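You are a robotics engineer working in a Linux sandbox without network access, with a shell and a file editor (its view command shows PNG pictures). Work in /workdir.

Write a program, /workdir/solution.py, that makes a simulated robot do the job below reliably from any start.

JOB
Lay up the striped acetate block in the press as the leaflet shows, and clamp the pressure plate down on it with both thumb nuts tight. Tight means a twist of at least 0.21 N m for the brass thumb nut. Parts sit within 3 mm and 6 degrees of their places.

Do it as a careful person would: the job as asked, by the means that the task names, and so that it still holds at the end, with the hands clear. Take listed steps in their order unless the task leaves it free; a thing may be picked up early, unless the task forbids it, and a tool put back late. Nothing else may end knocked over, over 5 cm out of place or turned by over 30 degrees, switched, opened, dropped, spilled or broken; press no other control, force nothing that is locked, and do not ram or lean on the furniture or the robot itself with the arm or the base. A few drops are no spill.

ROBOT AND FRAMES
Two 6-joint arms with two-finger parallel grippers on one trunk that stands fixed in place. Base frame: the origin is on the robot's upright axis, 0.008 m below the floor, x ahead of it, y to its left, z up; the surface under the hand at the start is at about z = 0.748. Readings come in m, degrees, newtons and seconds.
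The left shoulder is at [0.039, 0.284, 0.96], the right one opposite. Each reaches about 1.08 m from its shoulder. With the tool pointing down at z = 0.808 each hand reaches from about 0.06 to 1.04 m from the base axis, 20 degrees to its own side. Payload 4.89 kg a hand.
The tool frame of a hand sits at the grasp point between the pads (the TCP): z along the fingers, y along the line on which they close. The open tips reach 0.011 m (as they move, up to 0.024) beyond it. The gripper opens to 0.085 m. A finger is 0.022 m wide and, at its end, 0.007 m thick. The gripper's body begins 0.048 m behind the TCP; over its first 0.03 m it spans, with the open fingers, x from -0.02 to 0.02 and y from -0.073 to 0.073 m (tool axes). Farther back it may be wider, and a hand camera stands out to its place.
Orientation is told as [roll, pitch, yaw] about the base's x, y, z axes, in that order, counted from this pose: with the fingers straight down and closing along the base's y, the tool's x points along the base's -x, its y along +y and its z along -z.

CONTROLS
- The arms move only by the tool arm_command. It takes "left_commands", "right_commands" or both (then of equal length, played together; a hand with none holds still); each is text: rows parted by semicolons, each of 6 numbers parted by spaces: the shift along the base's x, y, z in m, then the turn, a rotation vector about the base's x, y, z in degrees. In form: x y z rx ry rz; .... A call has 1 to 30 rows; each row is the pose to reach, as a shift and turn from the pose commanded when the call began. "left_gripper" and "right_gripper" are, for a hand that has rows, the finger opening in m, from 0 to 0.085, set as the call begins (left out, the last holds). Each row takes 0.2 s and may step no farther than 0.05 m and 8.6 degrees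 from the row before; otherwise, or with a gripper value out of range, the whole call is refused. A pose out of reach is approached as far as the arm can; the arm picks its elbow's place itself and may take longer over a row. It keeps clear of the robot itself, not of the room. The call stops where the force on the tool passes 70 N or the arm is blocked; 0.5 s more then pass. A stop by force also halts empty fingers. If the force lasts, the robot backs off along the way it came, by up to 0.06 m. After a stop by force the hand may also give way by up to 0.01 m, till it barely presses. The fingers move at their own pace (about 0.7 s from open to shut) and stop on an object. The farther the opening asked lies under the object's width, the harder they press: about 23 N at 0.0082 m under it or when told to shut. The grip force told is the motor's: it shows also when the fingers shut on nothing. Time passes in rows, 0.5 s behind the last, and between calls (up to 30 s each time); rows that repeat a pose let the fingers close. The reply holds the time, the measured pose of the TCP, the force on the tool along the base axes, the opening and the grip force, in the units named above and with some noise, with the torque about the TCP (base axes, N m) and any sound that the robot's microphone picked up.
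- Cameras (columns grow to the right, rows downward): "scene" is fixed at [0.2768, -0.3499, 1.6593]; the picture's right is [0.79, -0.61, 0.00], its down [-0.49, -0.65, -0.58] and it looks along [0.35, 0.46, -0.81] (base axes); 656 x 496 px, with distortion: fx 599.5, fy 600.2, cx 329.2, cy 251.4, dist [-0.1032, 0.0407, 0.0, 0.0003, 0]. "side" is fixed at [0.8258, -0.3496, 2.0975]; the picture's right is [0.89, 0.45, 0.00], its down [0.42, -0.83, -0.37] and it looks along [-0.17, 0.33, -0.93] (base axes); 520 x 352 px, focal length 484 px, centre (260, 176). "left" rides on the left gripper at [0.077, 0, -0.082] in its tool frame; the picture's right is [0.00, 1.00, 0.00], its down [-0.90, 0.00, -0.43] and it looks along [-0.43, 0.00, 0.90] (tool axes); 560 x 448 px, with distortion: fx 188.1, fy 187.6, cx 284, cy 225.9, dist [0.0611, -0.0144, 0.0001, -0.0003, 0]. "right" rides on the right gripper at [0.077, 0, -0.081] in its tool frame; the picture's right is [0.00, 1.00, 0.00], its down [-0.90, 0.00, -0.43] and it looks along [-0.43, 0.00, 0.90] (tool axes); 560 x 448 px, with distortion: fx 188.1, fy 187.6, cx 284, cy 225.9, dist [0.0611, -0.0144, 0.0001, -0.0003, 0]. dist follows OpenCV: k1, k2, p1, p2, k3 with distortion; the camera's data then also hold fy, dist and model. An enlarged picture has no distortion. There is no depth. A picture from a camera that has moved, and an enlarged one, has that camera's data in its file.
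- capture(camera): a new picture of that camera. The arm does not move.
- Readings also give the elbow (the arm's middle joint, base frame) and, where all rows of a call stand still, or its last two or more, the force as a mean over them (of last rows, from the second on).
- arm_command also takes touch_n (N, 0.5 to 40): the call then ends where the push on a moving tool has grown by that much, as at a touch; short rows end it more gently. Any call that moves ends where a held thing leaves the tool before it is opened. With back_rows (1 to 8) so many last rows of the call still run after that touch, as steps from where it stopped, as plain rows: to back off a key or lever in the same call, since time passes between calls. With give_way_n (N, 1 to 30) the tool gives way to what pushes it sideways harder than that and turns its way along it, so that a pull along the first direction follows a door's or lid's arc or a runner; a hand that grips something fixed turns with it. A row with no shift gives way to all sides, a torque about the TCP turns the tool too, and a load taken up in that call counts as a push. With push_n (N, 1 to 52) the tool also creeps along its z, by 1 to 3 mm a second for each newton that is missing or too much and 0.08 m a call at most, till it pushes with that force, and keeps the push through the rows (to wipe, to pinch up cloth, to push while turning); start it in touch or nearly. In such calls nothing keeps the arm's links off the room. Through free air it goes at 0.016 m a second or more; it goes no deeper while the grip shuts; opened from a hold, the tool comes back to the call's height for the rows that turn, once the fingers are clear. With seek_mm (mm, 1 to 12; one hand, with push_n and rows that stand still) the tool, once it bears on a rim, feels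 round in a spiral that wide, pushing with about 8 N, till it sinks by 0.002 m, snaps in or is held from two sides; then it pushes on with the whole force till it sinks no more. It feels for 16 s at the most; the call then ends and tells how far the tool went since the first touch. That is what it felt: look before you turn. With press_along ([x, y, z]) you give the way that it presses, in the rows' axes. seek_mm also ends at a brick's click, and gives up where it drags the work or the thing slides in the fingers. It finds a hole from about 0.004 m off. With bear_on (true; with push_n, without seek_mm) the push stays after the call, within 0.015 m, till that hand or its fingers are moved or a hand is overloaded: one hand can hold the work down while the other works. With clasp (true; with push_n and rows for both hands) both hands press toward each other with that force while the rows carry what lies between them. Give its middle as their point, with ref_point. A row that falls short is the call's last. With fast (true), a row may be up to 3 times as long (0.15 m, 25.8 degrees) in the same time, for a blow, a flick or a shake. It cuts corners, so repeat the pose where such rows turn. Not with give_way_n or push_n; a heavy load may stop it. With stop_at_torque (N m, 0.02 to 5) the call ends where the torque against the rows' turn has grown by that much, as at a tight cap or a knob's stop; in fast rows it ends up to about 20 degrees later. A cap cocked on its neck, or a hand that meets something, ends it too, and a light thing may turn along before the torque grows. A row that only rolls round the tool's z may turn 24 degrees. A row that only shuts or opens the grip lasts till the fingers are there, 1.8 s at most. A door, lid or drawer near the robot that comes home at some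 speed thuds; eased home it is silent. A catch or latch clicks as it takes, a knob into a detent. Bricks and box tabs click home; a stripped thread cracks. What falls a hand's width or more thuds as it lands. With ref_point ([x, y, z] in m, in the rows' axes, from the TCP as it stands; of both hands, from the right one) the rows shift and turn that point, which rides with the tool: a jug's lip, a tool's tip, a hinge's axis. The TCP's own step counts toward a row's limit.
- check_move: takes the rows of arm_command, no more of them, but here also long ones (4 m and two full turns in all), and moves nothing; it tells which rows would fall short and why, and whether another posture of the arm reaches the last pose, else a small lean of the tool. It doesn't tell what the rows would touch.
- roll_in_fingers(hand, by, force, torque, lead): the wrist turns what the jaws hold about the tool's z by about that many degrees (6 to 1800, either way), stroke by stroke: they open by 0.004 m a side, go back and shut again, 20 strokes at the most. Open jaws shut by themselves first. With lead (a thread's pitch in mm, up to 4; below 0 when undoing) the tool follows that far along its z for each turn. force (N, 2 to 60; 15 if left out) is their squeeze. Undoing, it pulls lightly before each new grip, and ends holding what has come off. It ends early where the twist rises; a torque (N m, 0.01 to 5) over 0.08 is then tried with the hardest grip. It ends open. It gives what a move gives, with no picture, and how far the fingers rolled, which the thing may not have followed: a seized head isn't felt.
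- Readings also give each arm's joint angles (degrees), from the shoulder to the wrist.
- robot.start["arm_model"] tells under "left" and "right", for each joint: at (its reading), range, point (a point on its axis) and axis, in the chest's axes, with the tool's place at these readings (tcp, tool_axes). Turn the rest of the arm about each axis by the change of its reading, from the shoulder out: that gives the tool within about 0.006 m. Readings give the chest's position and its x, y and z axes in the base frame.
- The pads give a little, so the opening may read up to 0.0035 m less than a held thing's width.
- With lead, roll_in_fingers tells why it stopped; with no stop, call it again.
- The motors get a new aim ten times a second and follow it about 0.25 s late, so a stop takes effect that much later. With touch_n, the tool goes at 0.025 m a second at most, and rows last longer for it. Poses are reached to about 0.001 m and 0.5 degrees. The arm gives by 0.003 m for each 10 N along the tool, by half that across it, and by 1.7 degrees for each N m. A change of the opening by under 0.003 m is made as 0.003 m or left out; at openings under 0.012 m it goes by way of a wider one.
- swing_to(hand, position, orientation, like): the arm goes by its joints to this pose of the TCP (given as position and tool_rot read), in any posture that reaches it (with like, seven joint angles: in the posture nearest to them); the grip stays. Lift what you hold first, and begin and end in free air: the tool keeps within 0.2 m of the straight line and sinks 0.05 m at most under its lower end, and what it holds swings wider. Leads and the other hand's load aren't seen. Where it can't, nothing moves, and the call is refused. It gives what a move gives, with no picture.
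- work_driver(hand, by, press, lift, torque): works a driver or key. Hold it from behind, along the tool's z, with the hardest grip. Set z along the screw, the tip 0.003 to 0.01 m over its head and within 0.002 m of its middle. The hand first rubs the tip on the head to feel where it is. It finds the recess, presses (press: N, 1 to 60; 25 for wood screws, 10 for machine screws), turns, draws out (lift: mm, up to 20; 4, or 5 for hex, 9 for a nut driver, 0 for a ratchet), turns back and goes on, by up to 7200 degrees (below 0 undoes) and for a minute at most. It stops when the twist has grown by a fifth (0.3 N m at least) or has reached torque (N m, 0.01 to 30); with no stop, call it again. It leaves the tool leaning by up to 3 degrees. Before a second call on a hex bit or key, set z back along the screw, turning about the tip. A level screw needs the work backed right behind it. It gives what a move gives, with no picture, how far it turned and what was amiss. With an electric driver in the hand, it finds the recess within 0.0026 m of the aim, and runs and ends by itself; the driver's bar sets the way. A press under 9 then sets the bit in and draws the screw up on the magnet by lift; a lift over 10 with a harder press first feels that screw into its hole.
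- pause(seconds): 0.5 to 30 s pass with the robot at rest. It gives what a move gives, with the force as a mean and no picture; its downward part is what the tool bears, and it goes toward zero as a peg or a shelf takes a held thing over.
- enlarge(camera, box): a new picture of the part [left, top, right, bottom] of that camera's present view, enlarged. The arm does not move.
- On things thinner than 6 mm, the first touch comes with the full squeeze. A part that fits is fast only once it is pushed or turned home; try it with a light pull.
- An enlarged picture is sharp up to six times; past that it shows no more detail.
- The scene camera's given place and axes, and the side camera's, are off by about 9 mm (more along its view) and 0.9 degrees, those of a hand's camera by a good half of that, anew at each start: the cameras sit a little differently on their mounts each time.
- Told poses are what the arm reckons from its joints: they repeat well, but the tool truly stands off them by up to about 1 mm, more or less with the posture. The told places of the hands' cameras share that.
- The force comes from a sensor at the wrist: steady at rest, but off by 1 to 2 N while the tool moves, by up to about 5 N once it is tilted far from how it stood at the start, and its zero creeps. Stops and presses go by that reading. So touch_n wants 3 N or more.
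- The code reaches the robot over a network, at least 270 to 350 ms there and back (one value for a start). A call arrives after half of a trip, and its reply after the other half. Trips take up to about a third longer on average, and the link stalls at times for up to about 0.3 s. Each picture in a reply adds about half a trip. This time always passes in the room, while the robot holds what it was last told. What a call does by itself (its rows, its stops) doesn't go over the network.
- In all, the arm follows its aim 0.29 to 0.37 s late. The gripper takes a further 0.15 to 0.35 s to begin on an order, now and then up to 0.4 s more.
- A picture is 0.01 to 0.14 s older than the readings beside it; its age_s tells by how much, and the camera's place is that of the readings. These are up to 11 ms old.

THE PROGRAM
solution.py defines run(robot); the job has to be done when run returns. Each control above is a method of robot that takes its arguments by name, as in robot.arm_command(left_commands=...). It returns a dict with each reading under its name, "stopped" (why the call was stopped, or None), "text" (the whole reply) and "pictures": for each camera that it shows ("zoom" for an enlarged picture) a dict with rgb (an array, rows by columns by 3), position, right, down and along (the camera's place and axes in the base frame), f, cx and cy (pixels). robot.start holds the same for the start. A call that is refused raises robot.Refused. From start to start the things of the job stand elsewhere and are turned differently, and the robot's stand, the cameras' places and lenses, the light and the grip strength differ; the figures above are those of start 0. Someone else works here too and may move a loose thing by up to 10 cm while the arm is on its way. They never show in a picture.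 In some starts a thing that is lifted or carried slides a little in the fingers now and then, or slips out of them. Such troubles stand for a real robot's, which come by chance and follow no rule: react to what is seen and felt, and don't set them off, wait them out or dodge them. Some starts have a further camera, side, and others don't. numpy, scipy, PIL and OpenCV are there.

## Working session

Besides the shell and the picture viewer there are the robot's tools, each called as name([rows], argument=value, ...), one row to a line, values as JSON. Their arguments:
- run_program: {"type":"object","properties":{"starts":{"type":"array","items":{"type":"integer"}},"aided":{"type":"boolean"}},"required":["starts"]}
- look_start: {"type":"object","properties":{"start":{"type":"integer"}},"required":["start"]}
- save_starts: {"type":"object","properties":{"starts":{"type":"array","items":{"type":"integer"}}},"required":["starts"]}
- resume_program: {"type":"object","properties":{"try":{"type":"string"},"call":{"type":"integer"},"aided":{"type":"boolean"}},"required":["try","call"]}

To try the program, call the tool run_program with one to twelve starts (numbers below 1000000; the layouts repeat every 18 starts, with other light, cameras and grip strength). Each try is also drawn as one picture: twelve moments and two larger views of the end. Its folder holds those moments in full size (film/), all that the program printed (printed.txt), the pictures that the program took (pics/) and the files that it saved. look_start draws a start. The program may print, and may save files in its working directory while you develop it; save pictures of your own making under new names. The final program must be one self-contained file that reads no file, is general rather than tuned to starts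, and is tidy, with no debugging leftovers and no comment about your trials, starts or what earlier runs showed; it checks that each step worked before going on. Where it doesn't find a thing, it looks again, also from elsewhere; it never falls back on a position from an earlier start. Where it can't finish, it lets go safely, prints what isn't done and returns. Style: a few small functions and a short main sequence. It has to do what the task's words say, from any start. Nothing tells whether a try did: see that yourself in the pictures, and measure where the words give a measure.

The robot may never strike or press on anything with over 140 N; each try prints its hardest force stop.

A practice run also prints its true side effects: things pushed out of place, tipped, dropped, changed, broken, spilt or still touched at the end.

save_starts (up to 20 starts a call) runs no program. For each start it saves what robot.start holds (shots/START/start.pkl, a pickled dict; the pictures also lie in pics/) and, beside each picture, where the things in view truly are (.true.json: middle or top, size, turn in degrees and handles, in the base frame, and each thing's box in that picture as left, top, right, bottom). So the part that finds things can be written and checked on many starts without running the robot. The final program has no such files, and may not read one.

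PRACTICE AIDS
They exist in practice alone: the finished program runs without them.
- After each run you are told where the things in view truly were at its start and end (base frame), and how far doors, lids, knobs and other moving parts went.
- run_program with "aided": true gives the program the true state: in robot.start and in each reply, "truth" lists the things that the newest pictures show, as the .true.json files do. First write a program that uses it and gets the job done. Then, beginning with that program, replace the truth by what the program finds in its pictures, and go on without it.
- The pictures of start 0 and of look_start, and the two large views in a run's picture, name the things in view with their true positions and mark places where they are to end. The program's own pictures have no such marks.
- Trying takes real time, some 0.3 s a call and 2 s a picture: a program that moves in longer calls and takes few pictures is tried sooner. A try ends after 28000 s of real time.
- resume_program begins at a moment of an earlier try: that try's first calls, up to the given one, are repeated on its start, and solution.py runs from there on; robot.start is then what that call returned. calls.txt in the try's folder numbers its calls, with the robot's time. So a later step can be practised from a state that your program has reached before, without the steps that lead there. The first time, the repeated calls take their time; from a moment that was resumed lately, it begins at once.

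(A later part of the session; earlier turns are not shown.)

run_program(starts=[38,42,43,46,48,49,51,53,37,45,40,39], aided=true)

```text
start 38: the program ran to its end; ended at 55 s after 37 calls; force stops 0; side effects: none; picture: runs/015_start38/film.png
truly, at the start (base frame, m): acetate press middle [0.741, -0.029, 0.762], turned 33.0 degrees; black acetate bar middle [0.604, -0.377, 0.749], turned -98.0 degrees; cream acetate bar middle [0.69, 0.209, 0.749], turned -118.0 degrees; brown acetate bar middle [0.684, -0.385, 0.749], turned -94.0 degrees; orange acetate bar middle [0.751, 0.264, 0.749], turned -98.0 degrees; teal acetate bar middle [0.676, 0.318, 0.749], turned -96.0 degrees; red acetate bar middle [0.755, -0.232, 0.749], turned -109.0 degrees; yellow acetate bar middle [0.658, 0.135, 0.749], turned -98.0 degrees; red acetate bar middle [0.672, 0.272, 0.749], turned -96.0 degrees; teal acetate bar middle [0.673, -0.238, 0.749], turned 56.0 degrees; orange acetate bar middle [0.764, 0.201, 0.749], turned 125.0 degrees; brown acetate bar middle [0.751, 0.129, 0.749], turned 122.0 degrees; cream acetate bar middle [0.595, -0.277, 0.749], turned -19.0 degrees; black acetate bar middle [0.587, -0.153, 0.744], turned -3.0 degrees; pressure plate middle [0.831, 0.21, 0.754], turned -96.0 degrees; brass thumb nut middle [0.779, -0.295, 0.748], turned -96.0 degrees
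truly, at the end (base frame, m): acetate press middle [0.741, -0.029, 0.762], turned 33.0 degrees; black acetate bar middle [0.604, -0.377, 0.749], turned -98.0 degrees; cream acetate bar middle [0.69, 0.209, 0.749], turned -118.0 degrees; brown acetate bar middle [0.684, -0.385, 0.749], turned -94.0 degrees; orange acetate bar middle [0.751, 0.264, 0.749], turned -98.0 degrees; teal acetate bar middle [0.676, 0.318, 0.749], turned -96.0 degrees; red acetate bar middle [0.755, -0.232, 0.749], turned -109.0 degrees; yellow acetate bar middle [0.658, 0.135, 0.749], turned -98.0 degrees; red acetate bar middle [0.672, 0.272, 0.749], turned -96.0 degrees; teal acetate bar middle [0.673, -0.238, 0.749], turned 56.0 degrees; orange acetate bar middle [0.764, 0.201, 0.749], turned 125.0 degrees; brown acetate bar middle [0.751, 0.129, 0.749], turned 122.0 degrees; cream acetate bar middle [0.595, -0.277, 0.749], turned -19.0 degrees; black acetate bar middle [0.587, -0.153, 0.744], turned -3.0 degrees; pressure plate middle [0.831, 0.21, 0.754], turned -96.0 degrees; brass thumb nut middle [0.779, -0.295, 0.748], turned -96.0 degrees

start 42: the program ran to its end; ended at 56 s after 37 calls; force stops 0; side effects: none; picture: runs/015_start42/film.png
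truly, at the start (base frame, m): acetate press middle [0.828, 0.115, 0.76], turned 127.0 degrees; black acetate bar middle [0.734, -0.235, 0.747], turned -90.0 degrees; cream acetate bar middle [0.781, 0.302, 0.747], turned 98.0 degrees; brown acetate bar middle [0.814, -0.233, 0.747], turned -86.0 degrees; orange acetate bar middle [0.793, 0.423, 0.747], turned -89.0 degrees; teal acetate bar middle [0.711, 0.465, 0.747], turned -87.0 degrees; red acetate bar middle [0.81, -0.076, 0.747], turned -115.0 degrees; yellow acetate bar middle [0.708, 0.3, 0.747], turned -165.0 degrees; red acetate bar middle [0.713, 0.419, 0.747], turned -87.0 degrees; teal acetate bar middle [0.81, -0.113, 0.747], turned -86.0 degrees; orange acetate bar middle [0.797, 0.331, 0.747], turned -89.0 degrees; brown acetate bar middle [0.804, 0.384, 0.747], turned 85.0 degrees; cream acetate bar middle [0.768, -0.155, 0.747], turned 53.0 degrees; black acetate bar middle [0.822, -0.17, 0.747], turned -18.0 degrees; pressure plate middle [0.88, 0.381, 0.752], turned -87.0 degrees; brass thumb nut middle [0.896, -0.13, 0.746], turned -88.0 degrees
truly, at the end (base frame, m): acetate press middle [0.828, 0.115, 0.76], turned 127.0 degrees; black acetate bar middle [0.734, -0.235, 0.747], turned -90.0 degrees; cream acetate bar middle [0.781, 0.302, 0.747], turned 98.0 degrees; brown acetate bar middle [0.814, -0.233, 0.747], turned -86.0 degrees; orange acetate bar middle [0.793, 0.423, 0.747], turned -89.0 degrees; teal acetate bar middle [0.711, 0.465, 0.747], turned -87.0 degrees; red acetate bar middle [0.81, -0.076, 0.747], turned -115.0 degrees; yellow acetate bar middle [0.708, 0.3, 0.747], turned -165.0 degrees; red acetate bar middle [0.713, 0.419, 0.747], turned -87.0 degrees; teal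 acetate bar middle [0.81, -0.113, 0.747], turned -86.0 degrees; orange acetate bar middle [0.797, 0.331, 0.747], turned -89.0 degrees; brown acetate bar middle [0.804, 0.384, 0.747], turned 85.0 degrees; cream acetate bar middle [0.768, -0.155, 0.747], turned 53.0 degrees; black acetate bar middle [0.822, -0.17, 0.747], turned -18.0 degrees; pressure plate middle [0.88, 0.381, 0.752], turned -87.0 degrees; brass thumb nut middle [0.896, -0.13, 0.746], turned -88.0 degrees

start 43: the program ran to its end; ended at 54 s after 37 calls; force stops 0; side effects: none; picture: runs/015_start43/film.png
truly, at the start (base frame, m): acetate press middle [0.677, 0.068, 0.764], turned -91.0 degrees; black acetate bar middle [0.612, -0.275, 0.751], turned -93.0 degrees; cream acetate bar middle [0.725, 0.322, 0.751], turned 97.0 degrees; brown acetate bar middle [0.692, -0.277, 0.751], turned -89.0 degrees; orange acetate bar middle [0.718, 0.367, 0.751], turned -94.0 degrees; teal acetate bar middle [0.64, 0.417, 0.751], turned -92.0 degrees; red acetate bar middle [0.619, -0.192, 0.751], turned 152.0 degrees; yellow acetate bar middle [0.615, 0.231, 0.751], turned 118.0 degrees; red acetate bar middle [0.638, 0.371, 0.751], turned -92.0 degrees; teal acetate bar middle [0.725, -0.111, 0.751], turned -76.0 degrees; orange acetate bar middle [0.7, 0.246, 0.751], turned -29.0 degrees; brown acetate bar middle [0.634, 0.279, 0.751], turned -92.0 degrees; cream acetate bar middle [0.753, -0.053, 0.746], turned 136.0 degrees; black acetate bar middle [0.693, -0.217, 0.751], turned -93.0 degrees; pressure plate middle [0.801, 0.318, 0.756], turned -92.0 degrees; brass thumb nut middle [0.779, -0.178, 0.749], turned -91.0 degrees
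truly, at the end (base frame, m): acetate press middle [0.677, 0.068, 0.764], turned -91.0 degrees; black acetate bar middle [0.612, -0.275, 0.751], turned -93.0 degrees; cream acetate bar middle [0.725, 0.322, 0.751], turned 97.0 degrees; brown acetate bar middle [0.692, -0.277, 0.751], turned -89.0 degrees; orange acetate bar middle [0.718, 0.367, 0.751], turned -94.0 degrees; teal acetate bar middle [0.64, 0.417, 0.751], turned -92.0 degrees; red acetate bar middle [0.619, -0.192, 0.751], turned 152.0 degrees; yellow acetate bar middle [0.615, 0.231, 0.751], turned 118.0 degrees; red acetate bar middle [0.638, 0.371, 0.751], turned -92.0 degrees; teal acetate bar middle [0.725, -0.111, 0.751], turned -76.0 degrees; orange acetate bar middle [0.7, 0.246, 0.751], turned -29.0 degrees; brown acetate bar middle [0.634, 0.279, 0.751], turned -92.0 degrees; cream acetate bar middle [0.753, -0.053, 0.746], turned 136.0 degrees; black acetate bar middle [0.693, -0.217, 0.751], turned -93.0 degrees; pressure plate middle [0.801, 0.318, 0.756], turned -92.0 degrees; brass thumb nut middle [0.779, -0.178, 0.749], turned -91.0 degrees

start 46: the program ran to its end; ended at 56 s after 37 calls; force stops 0; side effects: none; picture: runs/015_start46/film.png
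truly, at the start (base frame, m): acetate press middle [0.632, 0.042, 0.764], turned 23.0 degrees; black acetate bar middle [0.587, -0.282, 0.751], turned -97.0 degrees; cream acetate bar middle [0.669, 0.312, 0.751], turned -69.0 degrees; brown acetate bar middle [0.667, -0.29, 0.751], turned -93.0 degrees; orange acetate bar middle [0.727, 0.358, 0.751], turned -98.0 degrees; teal acetate bar middle [0.652, 0.412, 0.751], turned -96.0 degrees; red acetate bar middle [0.696, -0.141, 0.751], turned -85.0 degrees; yellow acetate bar middle [0.688, 0.221, 0.751], turned -36.0 degrees; red acetate bar middle [0.648, 0.366, 0.751], turned -96.0 degrees; teal acetate bar middle [0.678, -0.17, 0.751], turned -93.0 degrees; orange acetate bar middle [0.736, 0.155, 0.746], turned 78.0 degrees; brown acetate bar middle [0.639, 0.274, 0.751], turned -96.0 degrees; cream acetate bar middle [0.573, -0.186, 0.751], turned -37.0 degrees; black acetate bar middle [0.683, -0.239, 0.751], turned 9.0 degrees; pressure plate middle [0.808, 0.304, 0.756], turned -96.0 degrees; brass thumb nut middle [0.761, -0.199, 0.749], turned -95.0 degrees
truly, at the end (base frame, m): acetate press middle [0.632, 0.042, 0.764], turned 23.0 degrees; black acetate bar middle [0.587, -0.282, 0.751], turned -97.0 degrees; cream acetate bar middle [0.669, 0.312, 0.751], turned -69.0 degrees; brown acetate bar middle [0.667, -0.29, 0.751], turned -93.0 degrees; orange acetate bar middle [0.727, 0.358, 0.751], turned -98.0 degrees; teal acetate bar middle [0.652, 0.412, 0.751], turned -96.0 degrees; red acetate bar middle [0.696, -0.141, 0.751], turned -85.0 degrees; yellow acetate bar middle [0.688, 0.221, 0.751], turned -36.0 degrees; red acetate bar middle [0.648, 0.366, 0.751], turned -96.0 degrees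; teal acetate bar middle [0.678, -0.17, 0.751], turned -93.0 degrees; orange acetate bar middle [0.736, 0.155, 0.746], turned 78.0 degrees; brown acetate bar middle [0.639, 0.274, 0.751], turned -96.0 degrees; cream acetate bar middle [0.573, -0.186, 0.751], turned -37.0 degrees; black acetate bar middle [0.683, -0.239, 0.751], turned 9.0 degrees; pressure plate middle [0.808, 0.304, 0.756], turned -96.0 degrees; brass thumb nut middle [0.761, -0.199, 0.749], turned -95.0 degrees

start 48: the program ran to its end; ended at 54 s after 37 calls; force stops 0; side effects: none; picture: runs/015_start48/film.png
truly, at the start (base frame, m): acetate press middle [0.784, 0.155, 0.769], turned 10.0 degrees; black acetate bar middle [0.779, -0.214, 0.756], turned -88.0 degrees; cream acetate bar middle [0.746, 0.39, 0.756], turned -87.0 degrees; brown acetate bar middle [0.859, -0.209, 0.756], turned -84.0 degrees; orange acetate bar middle [0.823, 0.441, 0.756], turned -89.0 degrees; teal acetate bar middle [0.741, 0.482, 0.756], turned -87.0 degrees; red acetate bar middle [0.812, -0.043, 0.756], turned 109.0 degrees; yellow acetate bar middle [0.819, 0.306, 0.756], turned -75.0 degrees; red acetate bar middle [0.744, 0.436, 0.756], turned -87.0 degrees; teal acetate bar middle [0.871, -0.105, 0.756], turned 71.0 degrees; orange acetate bar middle [0.831, 0.387, 0.756], turned 68.0 degrees; brown acetate bar middle [0.749, 0.344, 0.756], turned -87.0 degrees; cream acetate bar middle [0.736, 0.022, 0.751], turned -112.0 degrees; black acetate bar middle [0.855, -0.149, 0.756], turned -88.0 degrees; pressure plate middle [0.911, 0.4, 0.761], turned -87.0 degrees; brass thumb nut middle [0.938, -0.103, 0.754], turned -86.0 degrees
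truly, at the end (base frame, m): acetate press middle [0.784, 0.155, 0.769], turned 10.0 degrees; black acetate bar middle [0.779, -0.214, 0.756], turned -88.0 degrees; cream acetate bar middle [0.746, 0.39, 0.756], turned -87.0 degrees; brown acetate bar middle [0.859, -0.209, 0.756], turned -84.0 degrees; orange acetate bar middle [0.823, 0.441, 0.756], turned -89.0 degrees; teal acetate bar middle [0.741, 0.482, 0.756], turned -87.0 degrees; red acetate bar middle [0.812, -0.043, 0.756], turned 109.0 degrees; yellow acetate bar middle [0.819, 0.306, 0.756], turned -75.0 degrees; red acetate bar middle [0.744, 0.436, 0.756], turned -87.0 degrees; teal acetate bar middle [0.871, -0.105, 0.756], turned 71.0 degrees; orange acetate bar middle [0.831, 0.387, 0.756], turned 68.0 degrees; brown acetate bar middle [0.749, 0.344, 0.756], turned -87.0 degrees; cream acetate bar middle [0.736, 0.022, 0.751], turned -112.0 degrees; black acetate bar middle [0.855, -0.149, 0.756], turned -88.0 degrees; pressure plate middle [0.911, 0.4, 0.761], turned -87.0 degrees; brass thumb nut middle [0.938, -0.103, 0.754], turned -86.0 degrees

start 49: the program ran to its end; ended at 61 s after 37 calls; force stops 0; side effects: none; picture: runs/015_start49/film.png
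truly, at the start (base frame, m): acetate press middle [0.791, 0.154, 0.771], turned -27.0 degrees; black acetate bar middle [0.775, -0.191, 0.758], turned -91.0 degrees; cream acetate bar middle [0.829, 0.32, 0.758], turned -36.0 degrees; brown acetate bar middle [0.855, -0.19, 0.758], turned -87.0 degrees; orange acetate bar middle [0.843, 0.456, 0.758], turned -91.0 degrees; teal acetate bar middle [0.763, 0.501, 0.758], turned -89.0 degrees; red acetate bar middle [0.773, -0.071, 0.758], turned -87.0 degrees; yellow acetate bar middle [0.751, 0.414, 0.758], turned 100.0 degrees; red acetate bar middle [0.763, 0.455, 0.758], turned -89.0 degrees; teal acetate bar middle [0.812, -0.041, 0.758], turned 85.0 degrees; orange acetate bar middle [0.885, 0.344, 0.758], turned 178.0 degrees; brown acetate bar middle [0.751, 0.318, 0.758], turned -24.0 degrees; cream acetate bar middle [0.753, -0.121, 0.758], turned -51.0 degrees; black acetate bar middle [0.854, -0.13, 0.758], turned -91.0 degrees; pressure plate middle [0.929, 0.412, 0.763], turned -89.0 degrees; brass thumb nut middle [0.938, -0.088, 0.757], turned -89.0 degrees
truly, at the end (base frame, m): acetate press middle [0.791, 0.154, 0.771], turned -27.0 degrees; black acetate bar middle [0.775, -0.191, 0.758], turned -91.0 degrees; cream acetate bar middle [0.829, 0.32, 0.758], turned -36.0 degrees; brown acetate bar middle [0.855, -0.19, 0.758], turned -87.0 degrees; orange acetate bar middle [0.843, 0.456, 0.758], turned -91.0 degrees; teal acetate bar middle [0.763, 0.501, 0.758], turned -89.0 degrees; red acetate bar middle [0.773, -0.071, 0.758], turned -87.0 degrees; yellow acetate bar middle [0.751, 0.414, 0.758], turned 100.0 degrees; red acetate bar middle [0.763, 0.455, 0.758], turned -89.0 degrees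; teal acetate bar middle [0.812, -0.041, 0.758], turned 85.0 degrees; orange acetate bar middle [0.885, 0.344, 0.758], turned 178.0 degrees; brown acetate bar middle [0.751, 0.318, 0.758], turned -24.0 degrees; cream acetate bar middle [0.753, -0.121, 0.758], turned -51.0 degrees; black acetate bar middle [0.854, -0.13, 0.758], turned -91.0 degrees; pressure plate middle [0.929, 0.412, 0.763], turned -89.0 degrees; brass thumb nut middle [0.938, -0.088, 0.757], turned -89.0 degrees

start 51: the program ran to its end; ended at 58 s after 37 calls; force stops 0; side effects: none; picture: runs/015_start51/film.png
truly, at the start (base frame, m): acetate press middle [0.801, 0.144, 0.757], turned -145.0 degrees; black acetate bar middle [0.777, -0.187, 0.744], turned -86.0 degrees; cream acetate bar middle [0.712, 0.4, 0.744], turned -82.0 degrees; brown acetate bar middle [0.856, -0.179, 0.744], turned -82.0 degrees; orange acetate bar middle [0.785, 0.457, 0.744], turned -84.0 degrees; teal acetate bar middle [0.699, 0.491, 0.744], turned -82.0 degrees; red acetate bar middle [0.748, -0.03, 0.744], turned -111.0 degrees; yellow acetate bar middle [0.754, 0.312, 0.744], turned 1.0 degrees; red acetate bar middle [0.706, 0.446, 0.744], turned -82.0 degrees; teal acetate bar middle [0.816, -0.025, 0.744], turned -103.0 degrees; orange acetate bar middle [0.828, 0.411, 0.744], turned -174.0 degrees; brown acetate bar middle [0.779, 0.409, 0.744], turned -84.0 degrees; cream acetate bar middle [0.751, -0.126, 0.744], turned 44.0 degrees; black acetate bar middle [0.85, -0.119, 0.744], turned -86.0 degrees; pressure plate middle [0.875, 0.423, 0.749], turned -82.0 degrees; brass thumb nut middle [0.931, -0.071, 0.743], turned -84.0 degrees
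truly, at the end (base frame, m): acetate press middle [0.801, 0.144, 0.757], turned -145.0 degrees; black acetate bar middle [0.777, -0.187, 0.744], turned -86.0 degrees; cream acetate bar middle [0.712, 0.4, 0.744], turned -82.0 degrees; brown acetate bar middle [0.856, -0.179, 0.744], turned -82.0 degrees; orange acetate bar middle [0.785, 0.457, 0.744], turned -84.0 degrees; teal acetate bar middle [0.699, 0.491, 0.744], turned -82.0 degrees; red acetate bar middle [0.748, -0.03, 0.744], turned -111.0 degrees; yellow acetate bar middle [0.754, 0.312, 0.744], turned 1.0 degrees; red acetate bar middle [0.706, 0.446, 0.744], turned -82.0 degrees; teal acetate bar middle [0.816, -0.025, 0.744], turned -103.0 degrees; orange acetate bar middle [0.828, 0.411, 0.744], turned -174.0 degrees; brown acetate bar middle [0.779, 0.409, 0.744], turned -84.0 degrees; cream acetate bar middle [0.751, -0.126, 0.744], turned 44.0 degrees; black acetate bar middle [0.85, -0.119, 0.744], turned -86.0 degrees; pressure plate middle [0.875, 0.423, 0.749], turned -82.0 degrees; brass thumb nut middle [0.931, -0.071, 0.743], turned -84.0 degrees

start 53: the program ran to its end; ended at 58 s after 37 calls; force stops 0; side effects: none; picture: runs/015_start53/film.png
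truly, at the start (base frame, m): acetate press middle [0.759, 0.063, 0.758], turned 171.0 degrees; black acetate bar middle [0.723, -0.23, 0.745], turned -92.0 degrees; cream acetate bar middle [0.814, 0.312, 0.745], turned -103.0 degrees; brown acetate bar middle [0.803, -0.231, 0.745], turned -88.0 degrees; orange acetate bar middle [0.805, 0.417, 0.745], turned -94.0 degrees; teal acetate bar middle [0.727, 0.466, 0.745], turned -92.0 degrees; red acetate bar middle [0.723, -0.11, 0.745], turned -88.0 degrees; yellow acetate bar middle [0.72, 0.282, 0.745], turned -94.0 degrees; red acetate bar middle [0.725, 0.42, 0.745], turned -92.0 degrees; teal acetate bar middle [0.749, -0.067, 0.745], turned 105.0 degrees; orange acetate bar middle [0.809, 0.261, 0.745], turned 100.0 degrees; brown acetate bar middle [0.722, 0.328, 0.745], turned -92.0 degrees; cream acetate bar middle [0.723, -0.17, 0.745], turned -88.0 degrees; black acetate bar middle [0.856, -0.078, 0.745], turned 94.0 degrees; pressure plate middle [0.889, 0.368, 0.75], turned -92.0 degrees; brass thumb nut middle [0.888, -0.131, 0.744], turned -90.0 degrees
truly, at the end (base frame, m): acetate press middle [0.759, 0.063, 0.758], turned 171.0 degrees; black acetate bar middle [0.723, -0.23, 0.745], turned -92.0 degrees; cream acetate bar middle [0.814, 0.312, 0.745], turned -103.0 degrees; brown acetate bar middle [0.803, -0.231, 0.745], turned -88.0 degrees; orange acetate bar middle [0.805, 0.417, 0.745], turned -94.0 degrees; teal acetate bar middle [0.727, 0.466, 0.745], turned -92.0 degrees; red acetate bar middle [0.723, -0.11, 0.745], turned -88.0 degrees; yellow acetate bar middle [0.72, 0.282, 0.745], turned -94.0 degrees; red acetate bar middle [0.725, 0.42, 0.745], turned -92.0 degrees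; teal acetate bar middle [0.749, -0.067, 0.745], turned 105.0 degrees; orange acetate bar middle [0.809, 0.261, 0.745], turned 100.0 degrees; brown acetate bar middle [0.722, 0.328, 0.745], turned -92.0 degrees; cream acetate bar middle [0.723, -0.17, 0.745], turned -88.0 degrees; black acetate bar middle [0.856, -0.078, 0.745], turned 94.0 degrees; pressure plate middle [0.889, 0.368, 0.75], turned -92.0 degrees; brass thumb nut middle [0.888, -0.131, 0.744], turned -90.0 degrees

start 37: the program ran to its end; ended at 57 s after 37 calls; force stops 0; side effects: none; picture: runs/015_start37/film.png
truly, at the start (base frame, m): acetate press middle [0.798, 0.087, 0.769], turned -153.0 degrees; black acetate bar middle [0.738, -0.221, 0.756], turned -90.0 degrees; cream acetate bar middle [0.742, 0.375, 0.756], turned 3.0 degrees; brown acetate bar middle [0.818, -0.218, 0.756], turned -86.0 degrees; orange acetate bar middle [0.796, 0.417, 0.756], turned -93.0 degrees; teal acetate bar middle [0.716, 0.464, 0.756], turned -91.0 degrees; red acetate bar middle [0.725, -0.063, 0.756], turned 46.0 degrees; yellow acetate bar middle [0.714, 0.28, 0.756], turned -93.0 degrees; red acetate bar middle [0.716, 0.418, 0.756], turned -91.0 degrees; teal acetate bar middle [0.806, -0.057, 0.756], turned -115.0 degrees; orange acetate bar middle [0.795, 0.29, 0.756], turned 162.0 degrees; brown acetate bar middle [0.715, 0.326, 0.756], turned -91.0 degrees; cream acetate bar middle [0.736, -0.161, 0.756], turned -86.0 degrees; black acetate bar middle [0.833, -0.12, 0.756], turned -153.0 degrees; pressure plate middle [0.88, 0.37, 0.761], turned -91.0 degrees; brass thumb nut middle [0.9, -0.115, 0.754], turned -88.0 degrees
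truly, at the end (base frame, m): acetate press middle [0.798, 0.087, 0.769], turned -153.0 degrees; black acetate bar middle [0.738, -0.221, 0.756], turned -90.0 degrees; cream acetate bar middle [0.742, 0.375, 0.756], turned 3.0 degrees; brown acetate bar middle [0.818, -0.218, 0.756], turned -86.0 degrees; orange acetate bar middle [0.796, 0.417, 0.756], turned -93.0 degrees; teal acetate bar middle [0.716, 0.464, 0.756], turned -91.0 degrees; red acetate bar middle [0.725, -0.063, 0.756], turned 46.0 degrees; yellow acetate bar middle [0.714, 0.28, 0.756], turned -93.0 degrees; red acetate bar middle [0.716, 0.418, 0.756], turned -91.0 degrees; teal acetate bar middle [0.806, -0.057, 0.756], turned -115.0 degrees; orange acetate bar middle [0.795, 0.29, 0.756], turned 162.0 degrees; brown acetate bar middle [0.715, 0.326, 0.756], turned -91.0 degrees; cream acetate bar middle [0.736, -0.161, 0.756], turned -86.0 degrees; black acetate bar middle [0.833, -0.12, 0.756], turned -153.0 degrees; pressure plate middle [0.88, 0.37, 0.761], turned -91.0 degrees; brass thumb nut middle [0.9, -0.115, 0.754], turned -88.0 degrees

start 45: the program ran to its end; ended at 53 s after 37 calls; force stops 0; side effects: none; picture: runs/015_start45/film.png
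truly, at the start (base frame, m): acetate press middle [0.823, 0.193, 0.765], turned 19.0 degrees; black acetate bar middle [0.771, -0.137, 0.752], turned -85.0 degrees; cream acetate bar middle [0.71, 0.456, 0.752], turned 48.0 degrees; brown acetate bar middle [0.85, -0.127, 0.752], turned -81.0 degrees; orange acetate bar middle [0.776, 0.508, 0.752], turned -88.0 degrees; teal acetate bar middle [0.692, 0.548, 0.752], turned -86.0 degrees; red acetate bar middle [0.732, 0.019, 0.752], turned 118.0 degrees; yellow acetate bar middle [0.789, 0.361, 0.752], turned 125.0 degrees; red acetate bar middle [0.696, 0.502, 0.752], turned -86.0 degrees; teal acetate bar middle [0.85, 0.09, 0.747], turned 25.0 degrees; orange acetate bar middle [0.719, 0.392, 0.752], turned -23.0 degrees; brown acetate bar middle [0.803, 0.469, 0.752], turned -78.0 degrees; cream acetate bar middle [0.804, -0.073, 0.752], turned 47.0 degrees; black acetate bar middle [0.876, -0.073, 0.752], turned 41.0 degrees; pressure plate middle [0.864, 0.468, 0.757], turned -86.0 degrees; brass thumb nut middle [0.922, -0.018, 0.75], turned -83.0 degrees
truly, at the end (base frame, m): acetate press middle [0.823, 0.193, 0.765], turned 19.0 degrees; black acetate bar middle [0.771, -0.137, 0.752], turned -85.0 degrees; cream acetate bar middle [0.71, 0.456, 0.752], turned 48.0 degrees; brown acetate bar middle [0.85, -0.127, 0.752], turned -81.0 degrees; orange acetate bar middle [0.776, 0.508, 0.752], turned -88.0 degrees; teal acetate bar middle [0.692, 0.548, 0.752], turned -86.0 degrees; red acetate bar middle [0.732, 0.019, 0.752], turned 118.0 degrees; yellow acetate bar middle [0.789, 0.361, 0.752], turned 125.0 degrees; red acetate bar middle [0.696, 0.502, 0.752], turned -86.0 degrees; teal acetate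 bar middle [0.85, 0.09, 0.747], turned 25.0 degrees; orange acetate bar middle [0.719, 0.392, 0.752], turned -23.0 degrees; brown acetate bar middle [0.803, 0.469, 0.752], turned -78.0 degrees; cream acetate bar middle [0.804, -0.073, 0.752], turned 47.0 degrees; black acetate bar middle [0.876, -0.073, 0.752], turned 41.0 degrees; pressure plate middle [0.864, 0.468, 0.757], turned -86.0 degrees; brass thumb nut middle [0.922, -0.018, 0.75], turned -83.0 degrees

start 40: the program ran to its end; ended at 56 s after 37 calls; force stops 0; side effects: none; picture: runs/015_start40/film.png
truly, at the start (base frame, m): acetate press middle [0.782, -0.033, 0.776], turned -20.0 degrees; black acetate bar middle [0.728, -0.378, 0.763], turned -97.0 degrees; cream acetate bar middle [0.787, 0.219, 0.763], turned -97.0 degrees; brown acetate bar middle [0.808, -0.385, 0.763], turned -93.0 degrees; orange acetate bar middle [0.872, 0.254, 0.763], turned -99.0 degrees; teal acetate bar middle [0.799, 0.31, 0.763], turned -97.0 degrees; red acetate bar middle [0.78, -0.322, 0.763], turned 124.0 degrees; yellow acetate bar middle [0.79, 0.164, 0.763], turned 126.0 degrees; red acetate bar middle [0.793, 0.264, 0.763], turned -97.0 degrees; teal acetate bar middle [0.844, -0.163, 0.758], turned 117.0 degrees; orange acetate bar middle [0.859, 0.095, 0.763], turned 80.0 degrees; brown acetate bar middle [0.858, 0.212, 0.763], turned -83.0 degrees; cream acetate bar middle [0.801, -0.238, 0.763], turned -159.0 degrees; black acetate bar middle [0.855, -0.334, 0.763], turned -18.0 degrees; pressure plate middle [0.951, 0.198, 0.768], turned -97.0 degrees; brass thumb nut middle [0.902, -0.293, 0.761], turned -95.0 degrees
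truly, at the end (base frame, m): acetate press middle [0.782, -0.033, 0.776], turned -20.0 degrees; black acetate bar middle [0.728, -0.378, 0.763], turned -97.0 degrees; cream acetate bar middle [0.787, 0.219, 0.763], turned -97.0 degrees; brown acetate bar middle [0.808, -0.385, 0.763], turned -93.0 degrees; orange acetate bar middle [0.872, 0.254, 0.763], turned -99.0 degrees; teal acetate bar middle [0.799, 0.31, 0.763], turned -97.0 degrees; red acetate bar middle [0.78, -0.322, 0.763], turned 124.0 degrees; yellow acetate bar middle [0.79, 0.164, 0.763], turned 126.0 degrees; red acetate bar middle [0.793, 0.264, 0.763], turned -97.0 degrees; teal acetate bar middle [0.844, -0.163, 0.758], turned 117.0 degrees; orange acetate bar middle [0.859, 0.095, 0.763], turned 80.0 degrees; brown acetate bar middle [0.858, 0.212, 0.763], turned -83.0 degrees; cream acetate bar middle [0.801, -0.238, 0.763], turned -159.0 degrees; black acetate bar middle [0.855, -0.334, 0.763], turned -18.0 degrees; pressure plate middle [0.951, 0.198, 0.768], turned -97.0 degrees; brass thumb nut middle [0.902, -0.293, 0.761], turned -95.0 degrees

start 39: the program ran to its end; ended at 55 s after 37 calls; force stops 0; side effects: none; picture: runs/015_start39/film.png
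truly, at the start (base frame, m): acetate press middle [0.685, 0.106, 0.773], turned -40.0 degrees; black acetate bar middle [0.581, -0.209, 0.76], turned -96.0 degrees; cream acetate bar middle [0.596, 0.391, 0.76], turned -91.0 degrees; brown acetate bar middle [0.661, -0.214, 0.76], turned -92.0 degrees; orange acetate bar middle [0.677, 0.435, 0.76], turned -93.0 degrees; teal acetate bar middle [0.598, 0.482, 0.76], turned -91.0 degrees; red acetate bar middle [0.571, -0.054, 0.76], turned -71.0 degrees; yellow acetate bar middle [0.686, 0.29, 0.76], turned -128.0 degrees; red acetate bar middle [0.597, 0.437, 0.76], turned -91.0 degrees; teal acetate bar middle [0.668, -0.094, 0.76], turned -92.0 degrees; orange acetate bar middle [0.665, 0.386, 0.76], turned 94.0 degrees; brown acetate bar middle [0.596, 0.345, 0.76], turned -91.0 degrees; cream acetate bar middle [0.669, -0.056, 0.76], turned -124.0 degrees; black acetate bar middle [0.645, -0.143, 0.76], turned 161.0 degrees; pressure plate middle [0.761, 0.388, 0.765], turned -91.0 degrees; brass thumb nut middle [0.752, -0.119, 0.758], turned -94.0 degrees
truly, at the end (base frame, m): acetate press middle [0.685, 0.106, 0.773], turned -40.0 degrees; black acetate bar middle [0.581, -0.209, 0.76], turned -96.0 degrees; cream acetate bar middle [0.596, 0.391, 0.76], turned -91.0 degrees; brown acetate bar middle [0.661, -0.214, 0.76], turned -92.0 degrees; orange acetate bar middle [0.677, 0.435, 0.76], turned -93.0 degrees; teal acetate bar middle [0.598, 0.482, 0.76], turned -91.0 degrees; red acetate bar middle [0.571, -0.054, 0.76], turned -71.0 degrees; yellow acetate bar middle [0.686, 0.29, 0.76], turned -128.0 degrees; red acetate bar middle [0.597, 0.437, 0.76], turned -91.0 degrees; teal acetate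 bar middle [0.668, -0.094, 0.76], turned -92.0 degrees; orange acetate bar middle [0.665, 0.386, 0.76], turned 94.0 degrees; brown acetate bar middle [0.596, 0.345, 0.76], turned -91.0 degrees; cream acetate bar middle [0.669, -0.056, 0.76], turned -124.0 degrees; black acetate bar middle [0.645, -0.143, 0.76], turned 161.0 degrees; pressure plate middle [0.761, 0.388, 0.765], turned -91.0 degrees; brass thumb nut middle [0.752, -0.119, 0.758], turned -94.0 degrees
```

```bash
cd /workdir && ls && ls src dev runs && cat src/a_geo.py src/b_shapes.py
```

```text
data
dev
pics
runs
shots
solution.py
src
start0
v
dev:
M.pkl
data.py
e1.py
e2.py
e3.py
e4.py
e5.py
e6.py
e7.py
fing.py
g.pkl
geo.py
lib0.py
m.py
mont.py
t.py
t2.py
t3.py
vt.py

runs:
002_start0
004_start0
005_start0
006_start0
007_start0
008_start0
009_start0
010_start0
011_start1
011_start1000
011_start11
011_start14
011_start16
011_start18
011_start3
011_start4
011_start5
011_start54321
011_start8
011_start9
013_start36
014_start36
015_start37
015_start38
015_start39
015_start40
015_start42
015_start43
015_start45
015_start46
015_start48
015_start49
015_start51
015_start53

src:
a_geo.py
b_shapes.py
c_find.py
d_arm.py
import itertools
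import cv2
import numpy as np
from scipy.ndimage import gaussian_filter1d, maximum_filter
from scipy.optimize import linear_sum_assignment
from scipy.spatial.transform import Rotation

X, Y, Z = AXES = np.eye(3)
CHAMFER = 0.8


def frame(position=(0, 0, 0), yaw=0, pitch=0, roll=0):
    pose = np.eye(4)
    pose[:3, :3] = Rotation.from_euler('xyz', [roll, pitch, yaw], degrees=True).as_matrix()
    pose[:3, 3] = position
    return pose


def to_world(pose, points):
    return np.asarray(points) @ pose[:3, :3].T + pose[:3, 3]


def to_local(pose, points):
    return (points - pose[:3, 3]) @ pose[:3, :3]


def yaw_of(pose):
    return np.degrees(np.arctan2(-pose[0, 1], pose[1, 1]))


def wrap(angle, period=180):
    return (angle + period / 2) % period - period / 2


def norm(vectors):
    return np.linalg.norm(vectors, axis=-1)


def tip_depth(gap):
    """How far the fingertips reach beyond the TCP at this opening."""
    return np.sqrt(57.15 ** 2 - (gap / 2 - 5.7) ** 2) - 32.6


def box_edges(size, centre=(0, 0, 0), step=3):
    """Samples along a box's edges: point, tangent, and the normals of the two faces that meet there."""
    size, rows = np.array(size, float), []
    for axis, s, t in itertools.product(range(3), (-1, 1), (-1, 1)):
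        a, b, c = np.roll(AXES, -axis, axis=0)
        for u in np.linspace(-1, 1, int(np.clip(size[axis] / step, 5, 24)) + 2)[1:-1]:
            rows.append((centre + (u * a + s * b + t * c) * size / 2, a, s * b, t * c))
    return np.array(rows)


def ring_edges(radius, centre, face=None, count=16):
    """Samples along a level circle: the rim of a cylinder's given face, or else a mark seen all round."""
    spokes = [np.cos(a) * X + np.sin(a) * Y for a in np.arange(count) * 2 * np.pi / count]
    return np.array([(centre + radius * n, np.cross(Z, n), *((Z, -Z) if face is None else (n, face))) for n in spokes])


def hidden(eye, points, boxes):
    """Which points have one of the boxes (pose, size) between them and the eye."""
    result = np.zeros(len(points), bool)
    for pose, size in boxes:
        start = to_local(pose, eye)
        half = np.array(size) / 2
        cuts = (np.array([-half, half])[:, None] - start) / (to_local(pose, points) - start + 1e-9)
        enter, leave = cuts.min(0).max(1), cuts.max(0).min(1)
        result |= (enter < leave) & (enter < 1) & (leave > 0)
    return result


def hand_boxes(hand, gap):
    """The gripper's body, fingers and links, a little oversize."""
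    tip, boxes = -tip_depth(gap), [(hand @ frame((0, 0, 80)), (62, 90, 64))]
    for side in (-1, 1):
        for out, up, size in ((3.8, 19, (23, 8.6, 39)), (9, 34, (17, 14, 40)), (22, 60, (34, 44, 44))):
            boxes.append((hand @ frame((0, side * (gap / 2 + out), tip + up)), size))
    return boxes


class View:
    """A pinhole picture with its camera's pose and the boxes that stand in its way."""

    def __init__(self, picture, mount, blockers):
        self.rgb = picture['rgb'].astype(np.float32)
        told = frame(np.array(picture['position']) * 1000)
        told[:3, :3] = np.transpose([picture[axis] for axis in ('right', 'down', 'along')])
        self.camera, self.blockers = told @ mount, blockers
        self.eye, self.f = self.camera[:3, 3], picture['f']
        self.centre = np.array([picture['cx'], picture['cy']]) - 0.5

    def project(self, points):
        local = to_local(self.camera, points)
        return local[..., :2] / np.maximum(local[..., 2:], 1) * self.f + self.centre

    def colours(self, points):
        return cv2.remap(self.rgb, self.project(points).astype(np.float32), None, cv2.INTER_LINEAR,
                         borderMode=cv2.BORDER_REPLICATE)

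    def shows(self, points, blockers=()):
        pixels = self.project(points)
        inside = ((pixels > 4) & (pixels < np.array(self.rgb.shape[1::-1]) - 5)).all(1)
        return inside & ~hidden(self.eye, points, [*self.blockers, *blockers])


def outline(view, edges, pose, blockers):
    """The visible silhouette: its points, tangents and outward directions across the line of sight."""
    points, tangents, first, second = (edges @ pose[:3, :3].T).swapaxes(0, 1)
    points = points + pose[:3, 3]
    sight = points - view.eye
    across = np.cross(tangents, sight)
    across /= norm(across)[:, None] * np.where((across * (first + second)).sum(1) < 0, -1, 1)[:, None]
    keep = ((first * sight).sum(1) * (second * sight).sum(1) < 0) & view.shows(points, blockers)
    bevel = CHAMFER * np.minimum((across * first).sum(1), (across * second).sum(1)).clip(0)
    return (points - across * bevel[:, None])[keep], tangents[keep], across[keep]


def edge_profiles(views, edges, pose, blockers, spread, steps):
    """Edge strength in steps across the silhouette, and by how many steps each pose change moves it."""
    strengths, levers = [np.zeros((0, 2 * steps + 1))], [np.zeros((0, 6))]
    for view in views:
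        points, tangents, across = outline(view, edges, pose, blockers)
        if len(points):
            local = across @ pose[:3, :3]
            lever = np.c_[local, np.radians(np.cross(to_local(pose, points), local))]
            pixel = 1 / norm(view.project(points + across) - view.project(points))[:, None]
            step = np.maximum(pixel / 2, norm(lever * spread)[:, None] / 12)
            line = points[:, None] + np.arange(-steps, steps + 1)[:, None] * (across * step)[:, None]
            colours = np.mean([view.colours(line + (k * pixel * tangents)[:, None]) for k in range(-2, 3)], axis=0)
            strengths.append(2 * norm(gaussian_filter1d(colours, 1.6, axis=1, order=1, mode='nearest')))
            levers.append(lever / step)
    return np.concatenate(strengths), np.concatenate(levers)


def nudged(pose, change):
    return pose @ frame(change[:3], *change[:2:-1])


TRIALS = np.random.default_rng(0).normal(size=(4000, 6)) * np.linspace(0, 2, 4000)[:, None] ** 0.25


def fit(views, edges, start, spread, blockers=(), info=None):
    """Lays a shape on the pictures' edges, as far from start as spread (mm, degrees; its own axes) allows.

    Returns its pose and the share of its outline that lies on an edge."""
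    spread = np.array(spread, float) + 1e-6
    strength, lever = edge_profiles(views, edges, start, blockers, spread, 40)
    if len(lever) < 12:
        return start, 0
    merit, change = gaussian_filter1d(np.sqrt(strength), 1.5, axis=1), np.zeros(6)
    for trials in (TRIALS * spread, TRIALS[::4] * spread / 3):
        moves = ((change + trials) @ lever.T + 40.5).astype(int).clip(0, 80)
        change = change + trials[merit[np.arange(len(lever)), moves].mean(1).argmax()]
    for coarse, steps in ((0.8, 8), (0.3, 8), (0, 8), (0, 7)):
        strength, lever = edge_profiles(views, edges, nudged(start, change), blockers, spread * coarse, steps)
        if len(lever) < 12:
            return start, 0
        peak = strength[:, 1:-1].argmax(1) + 1
        before, top, after = (strength[np.arange(len(peak)), peak + k] for k in (-1, 0, 1))
        offset = peak - steps + ((after - before) / (2 * (2 * top - before - after).clip(1e-6))).clip(-1, 1)
        wanted = offset + lever @ change
        for scale in np.linspace(4, 2, 4):
            weight = (top / 8).clip(0, 1) ** 2 / (1 + ((wanted - lever @ change) / scale) ** 2) ** 2 / 9
            change = np.linalg.solve(lever.T * weight @ lever + np.diag(spread ** -2), lever.T * weight @ wanted)
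    if info is not None: info.update(miss=wanted - lever @ change, top=top, lever=lever)
    return nudged(start, change), np.mean((abs(wanted - lever @ change) < 2.5) & (top > 3))


def corners_of(pose, size):
    return to_world(pose, np.array(list(itertools.product((-0.5, 0.5), repeat=3))) * size)


def pad_edges(gap):
    """The lines that the hand's camera sees on the two finger pads."""
    lines = np.array([[(-10, 2, 2), (-10, 5, 2)], [(-6, 0, 0), (6, 0, 0)], [(11, 0, 6), (11, 0, 34)],
                      [(-11, 6.5, 5), (-11, 6.5, 34)], [(-11, 1.5, 6), (-11, 1.5, 34)], [(-11, 2.5, 37.5), (-11, 5.5, 37.5)]])
    return np.array([((point + (0, gap / 2, -tip_depth(gap))) * (1, side, 1), (b - a) / norm(b - a), Z, -Z)
                     for side in (-1, 1) for a, b in lines for point in np.linspace(a, b, 10)])


def press_edges():
    pocket = box_edges((164, 51, 6.7), (0, 0, 3.35))
    pocket[:, 2:, :2] *= -1
    return np.concatenate([box_edges((226, 80, 14), (0, 0, -7)), box_edges((176, 63, 6.7), (0, 0, 3.35)), pocket,
                           *(ring_edges(3, (x, 0, 40), count=8) for x in (-100, 100))])


def plate_edges():
    return np.concatenate([box_edges((222.6, 38.6, 8)), *(ring_edges(5.3, (x, 0, 4)) for x in (-100, 100))])


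def nut_edges():
    return np.concatenate([ring_edges(15, (0, 0, 7.5), Z, 32), ring_edges(15, (0, 0, -3.5), -Z, 32), ring_edges(4.5, (0, 0, 7.5))])
```

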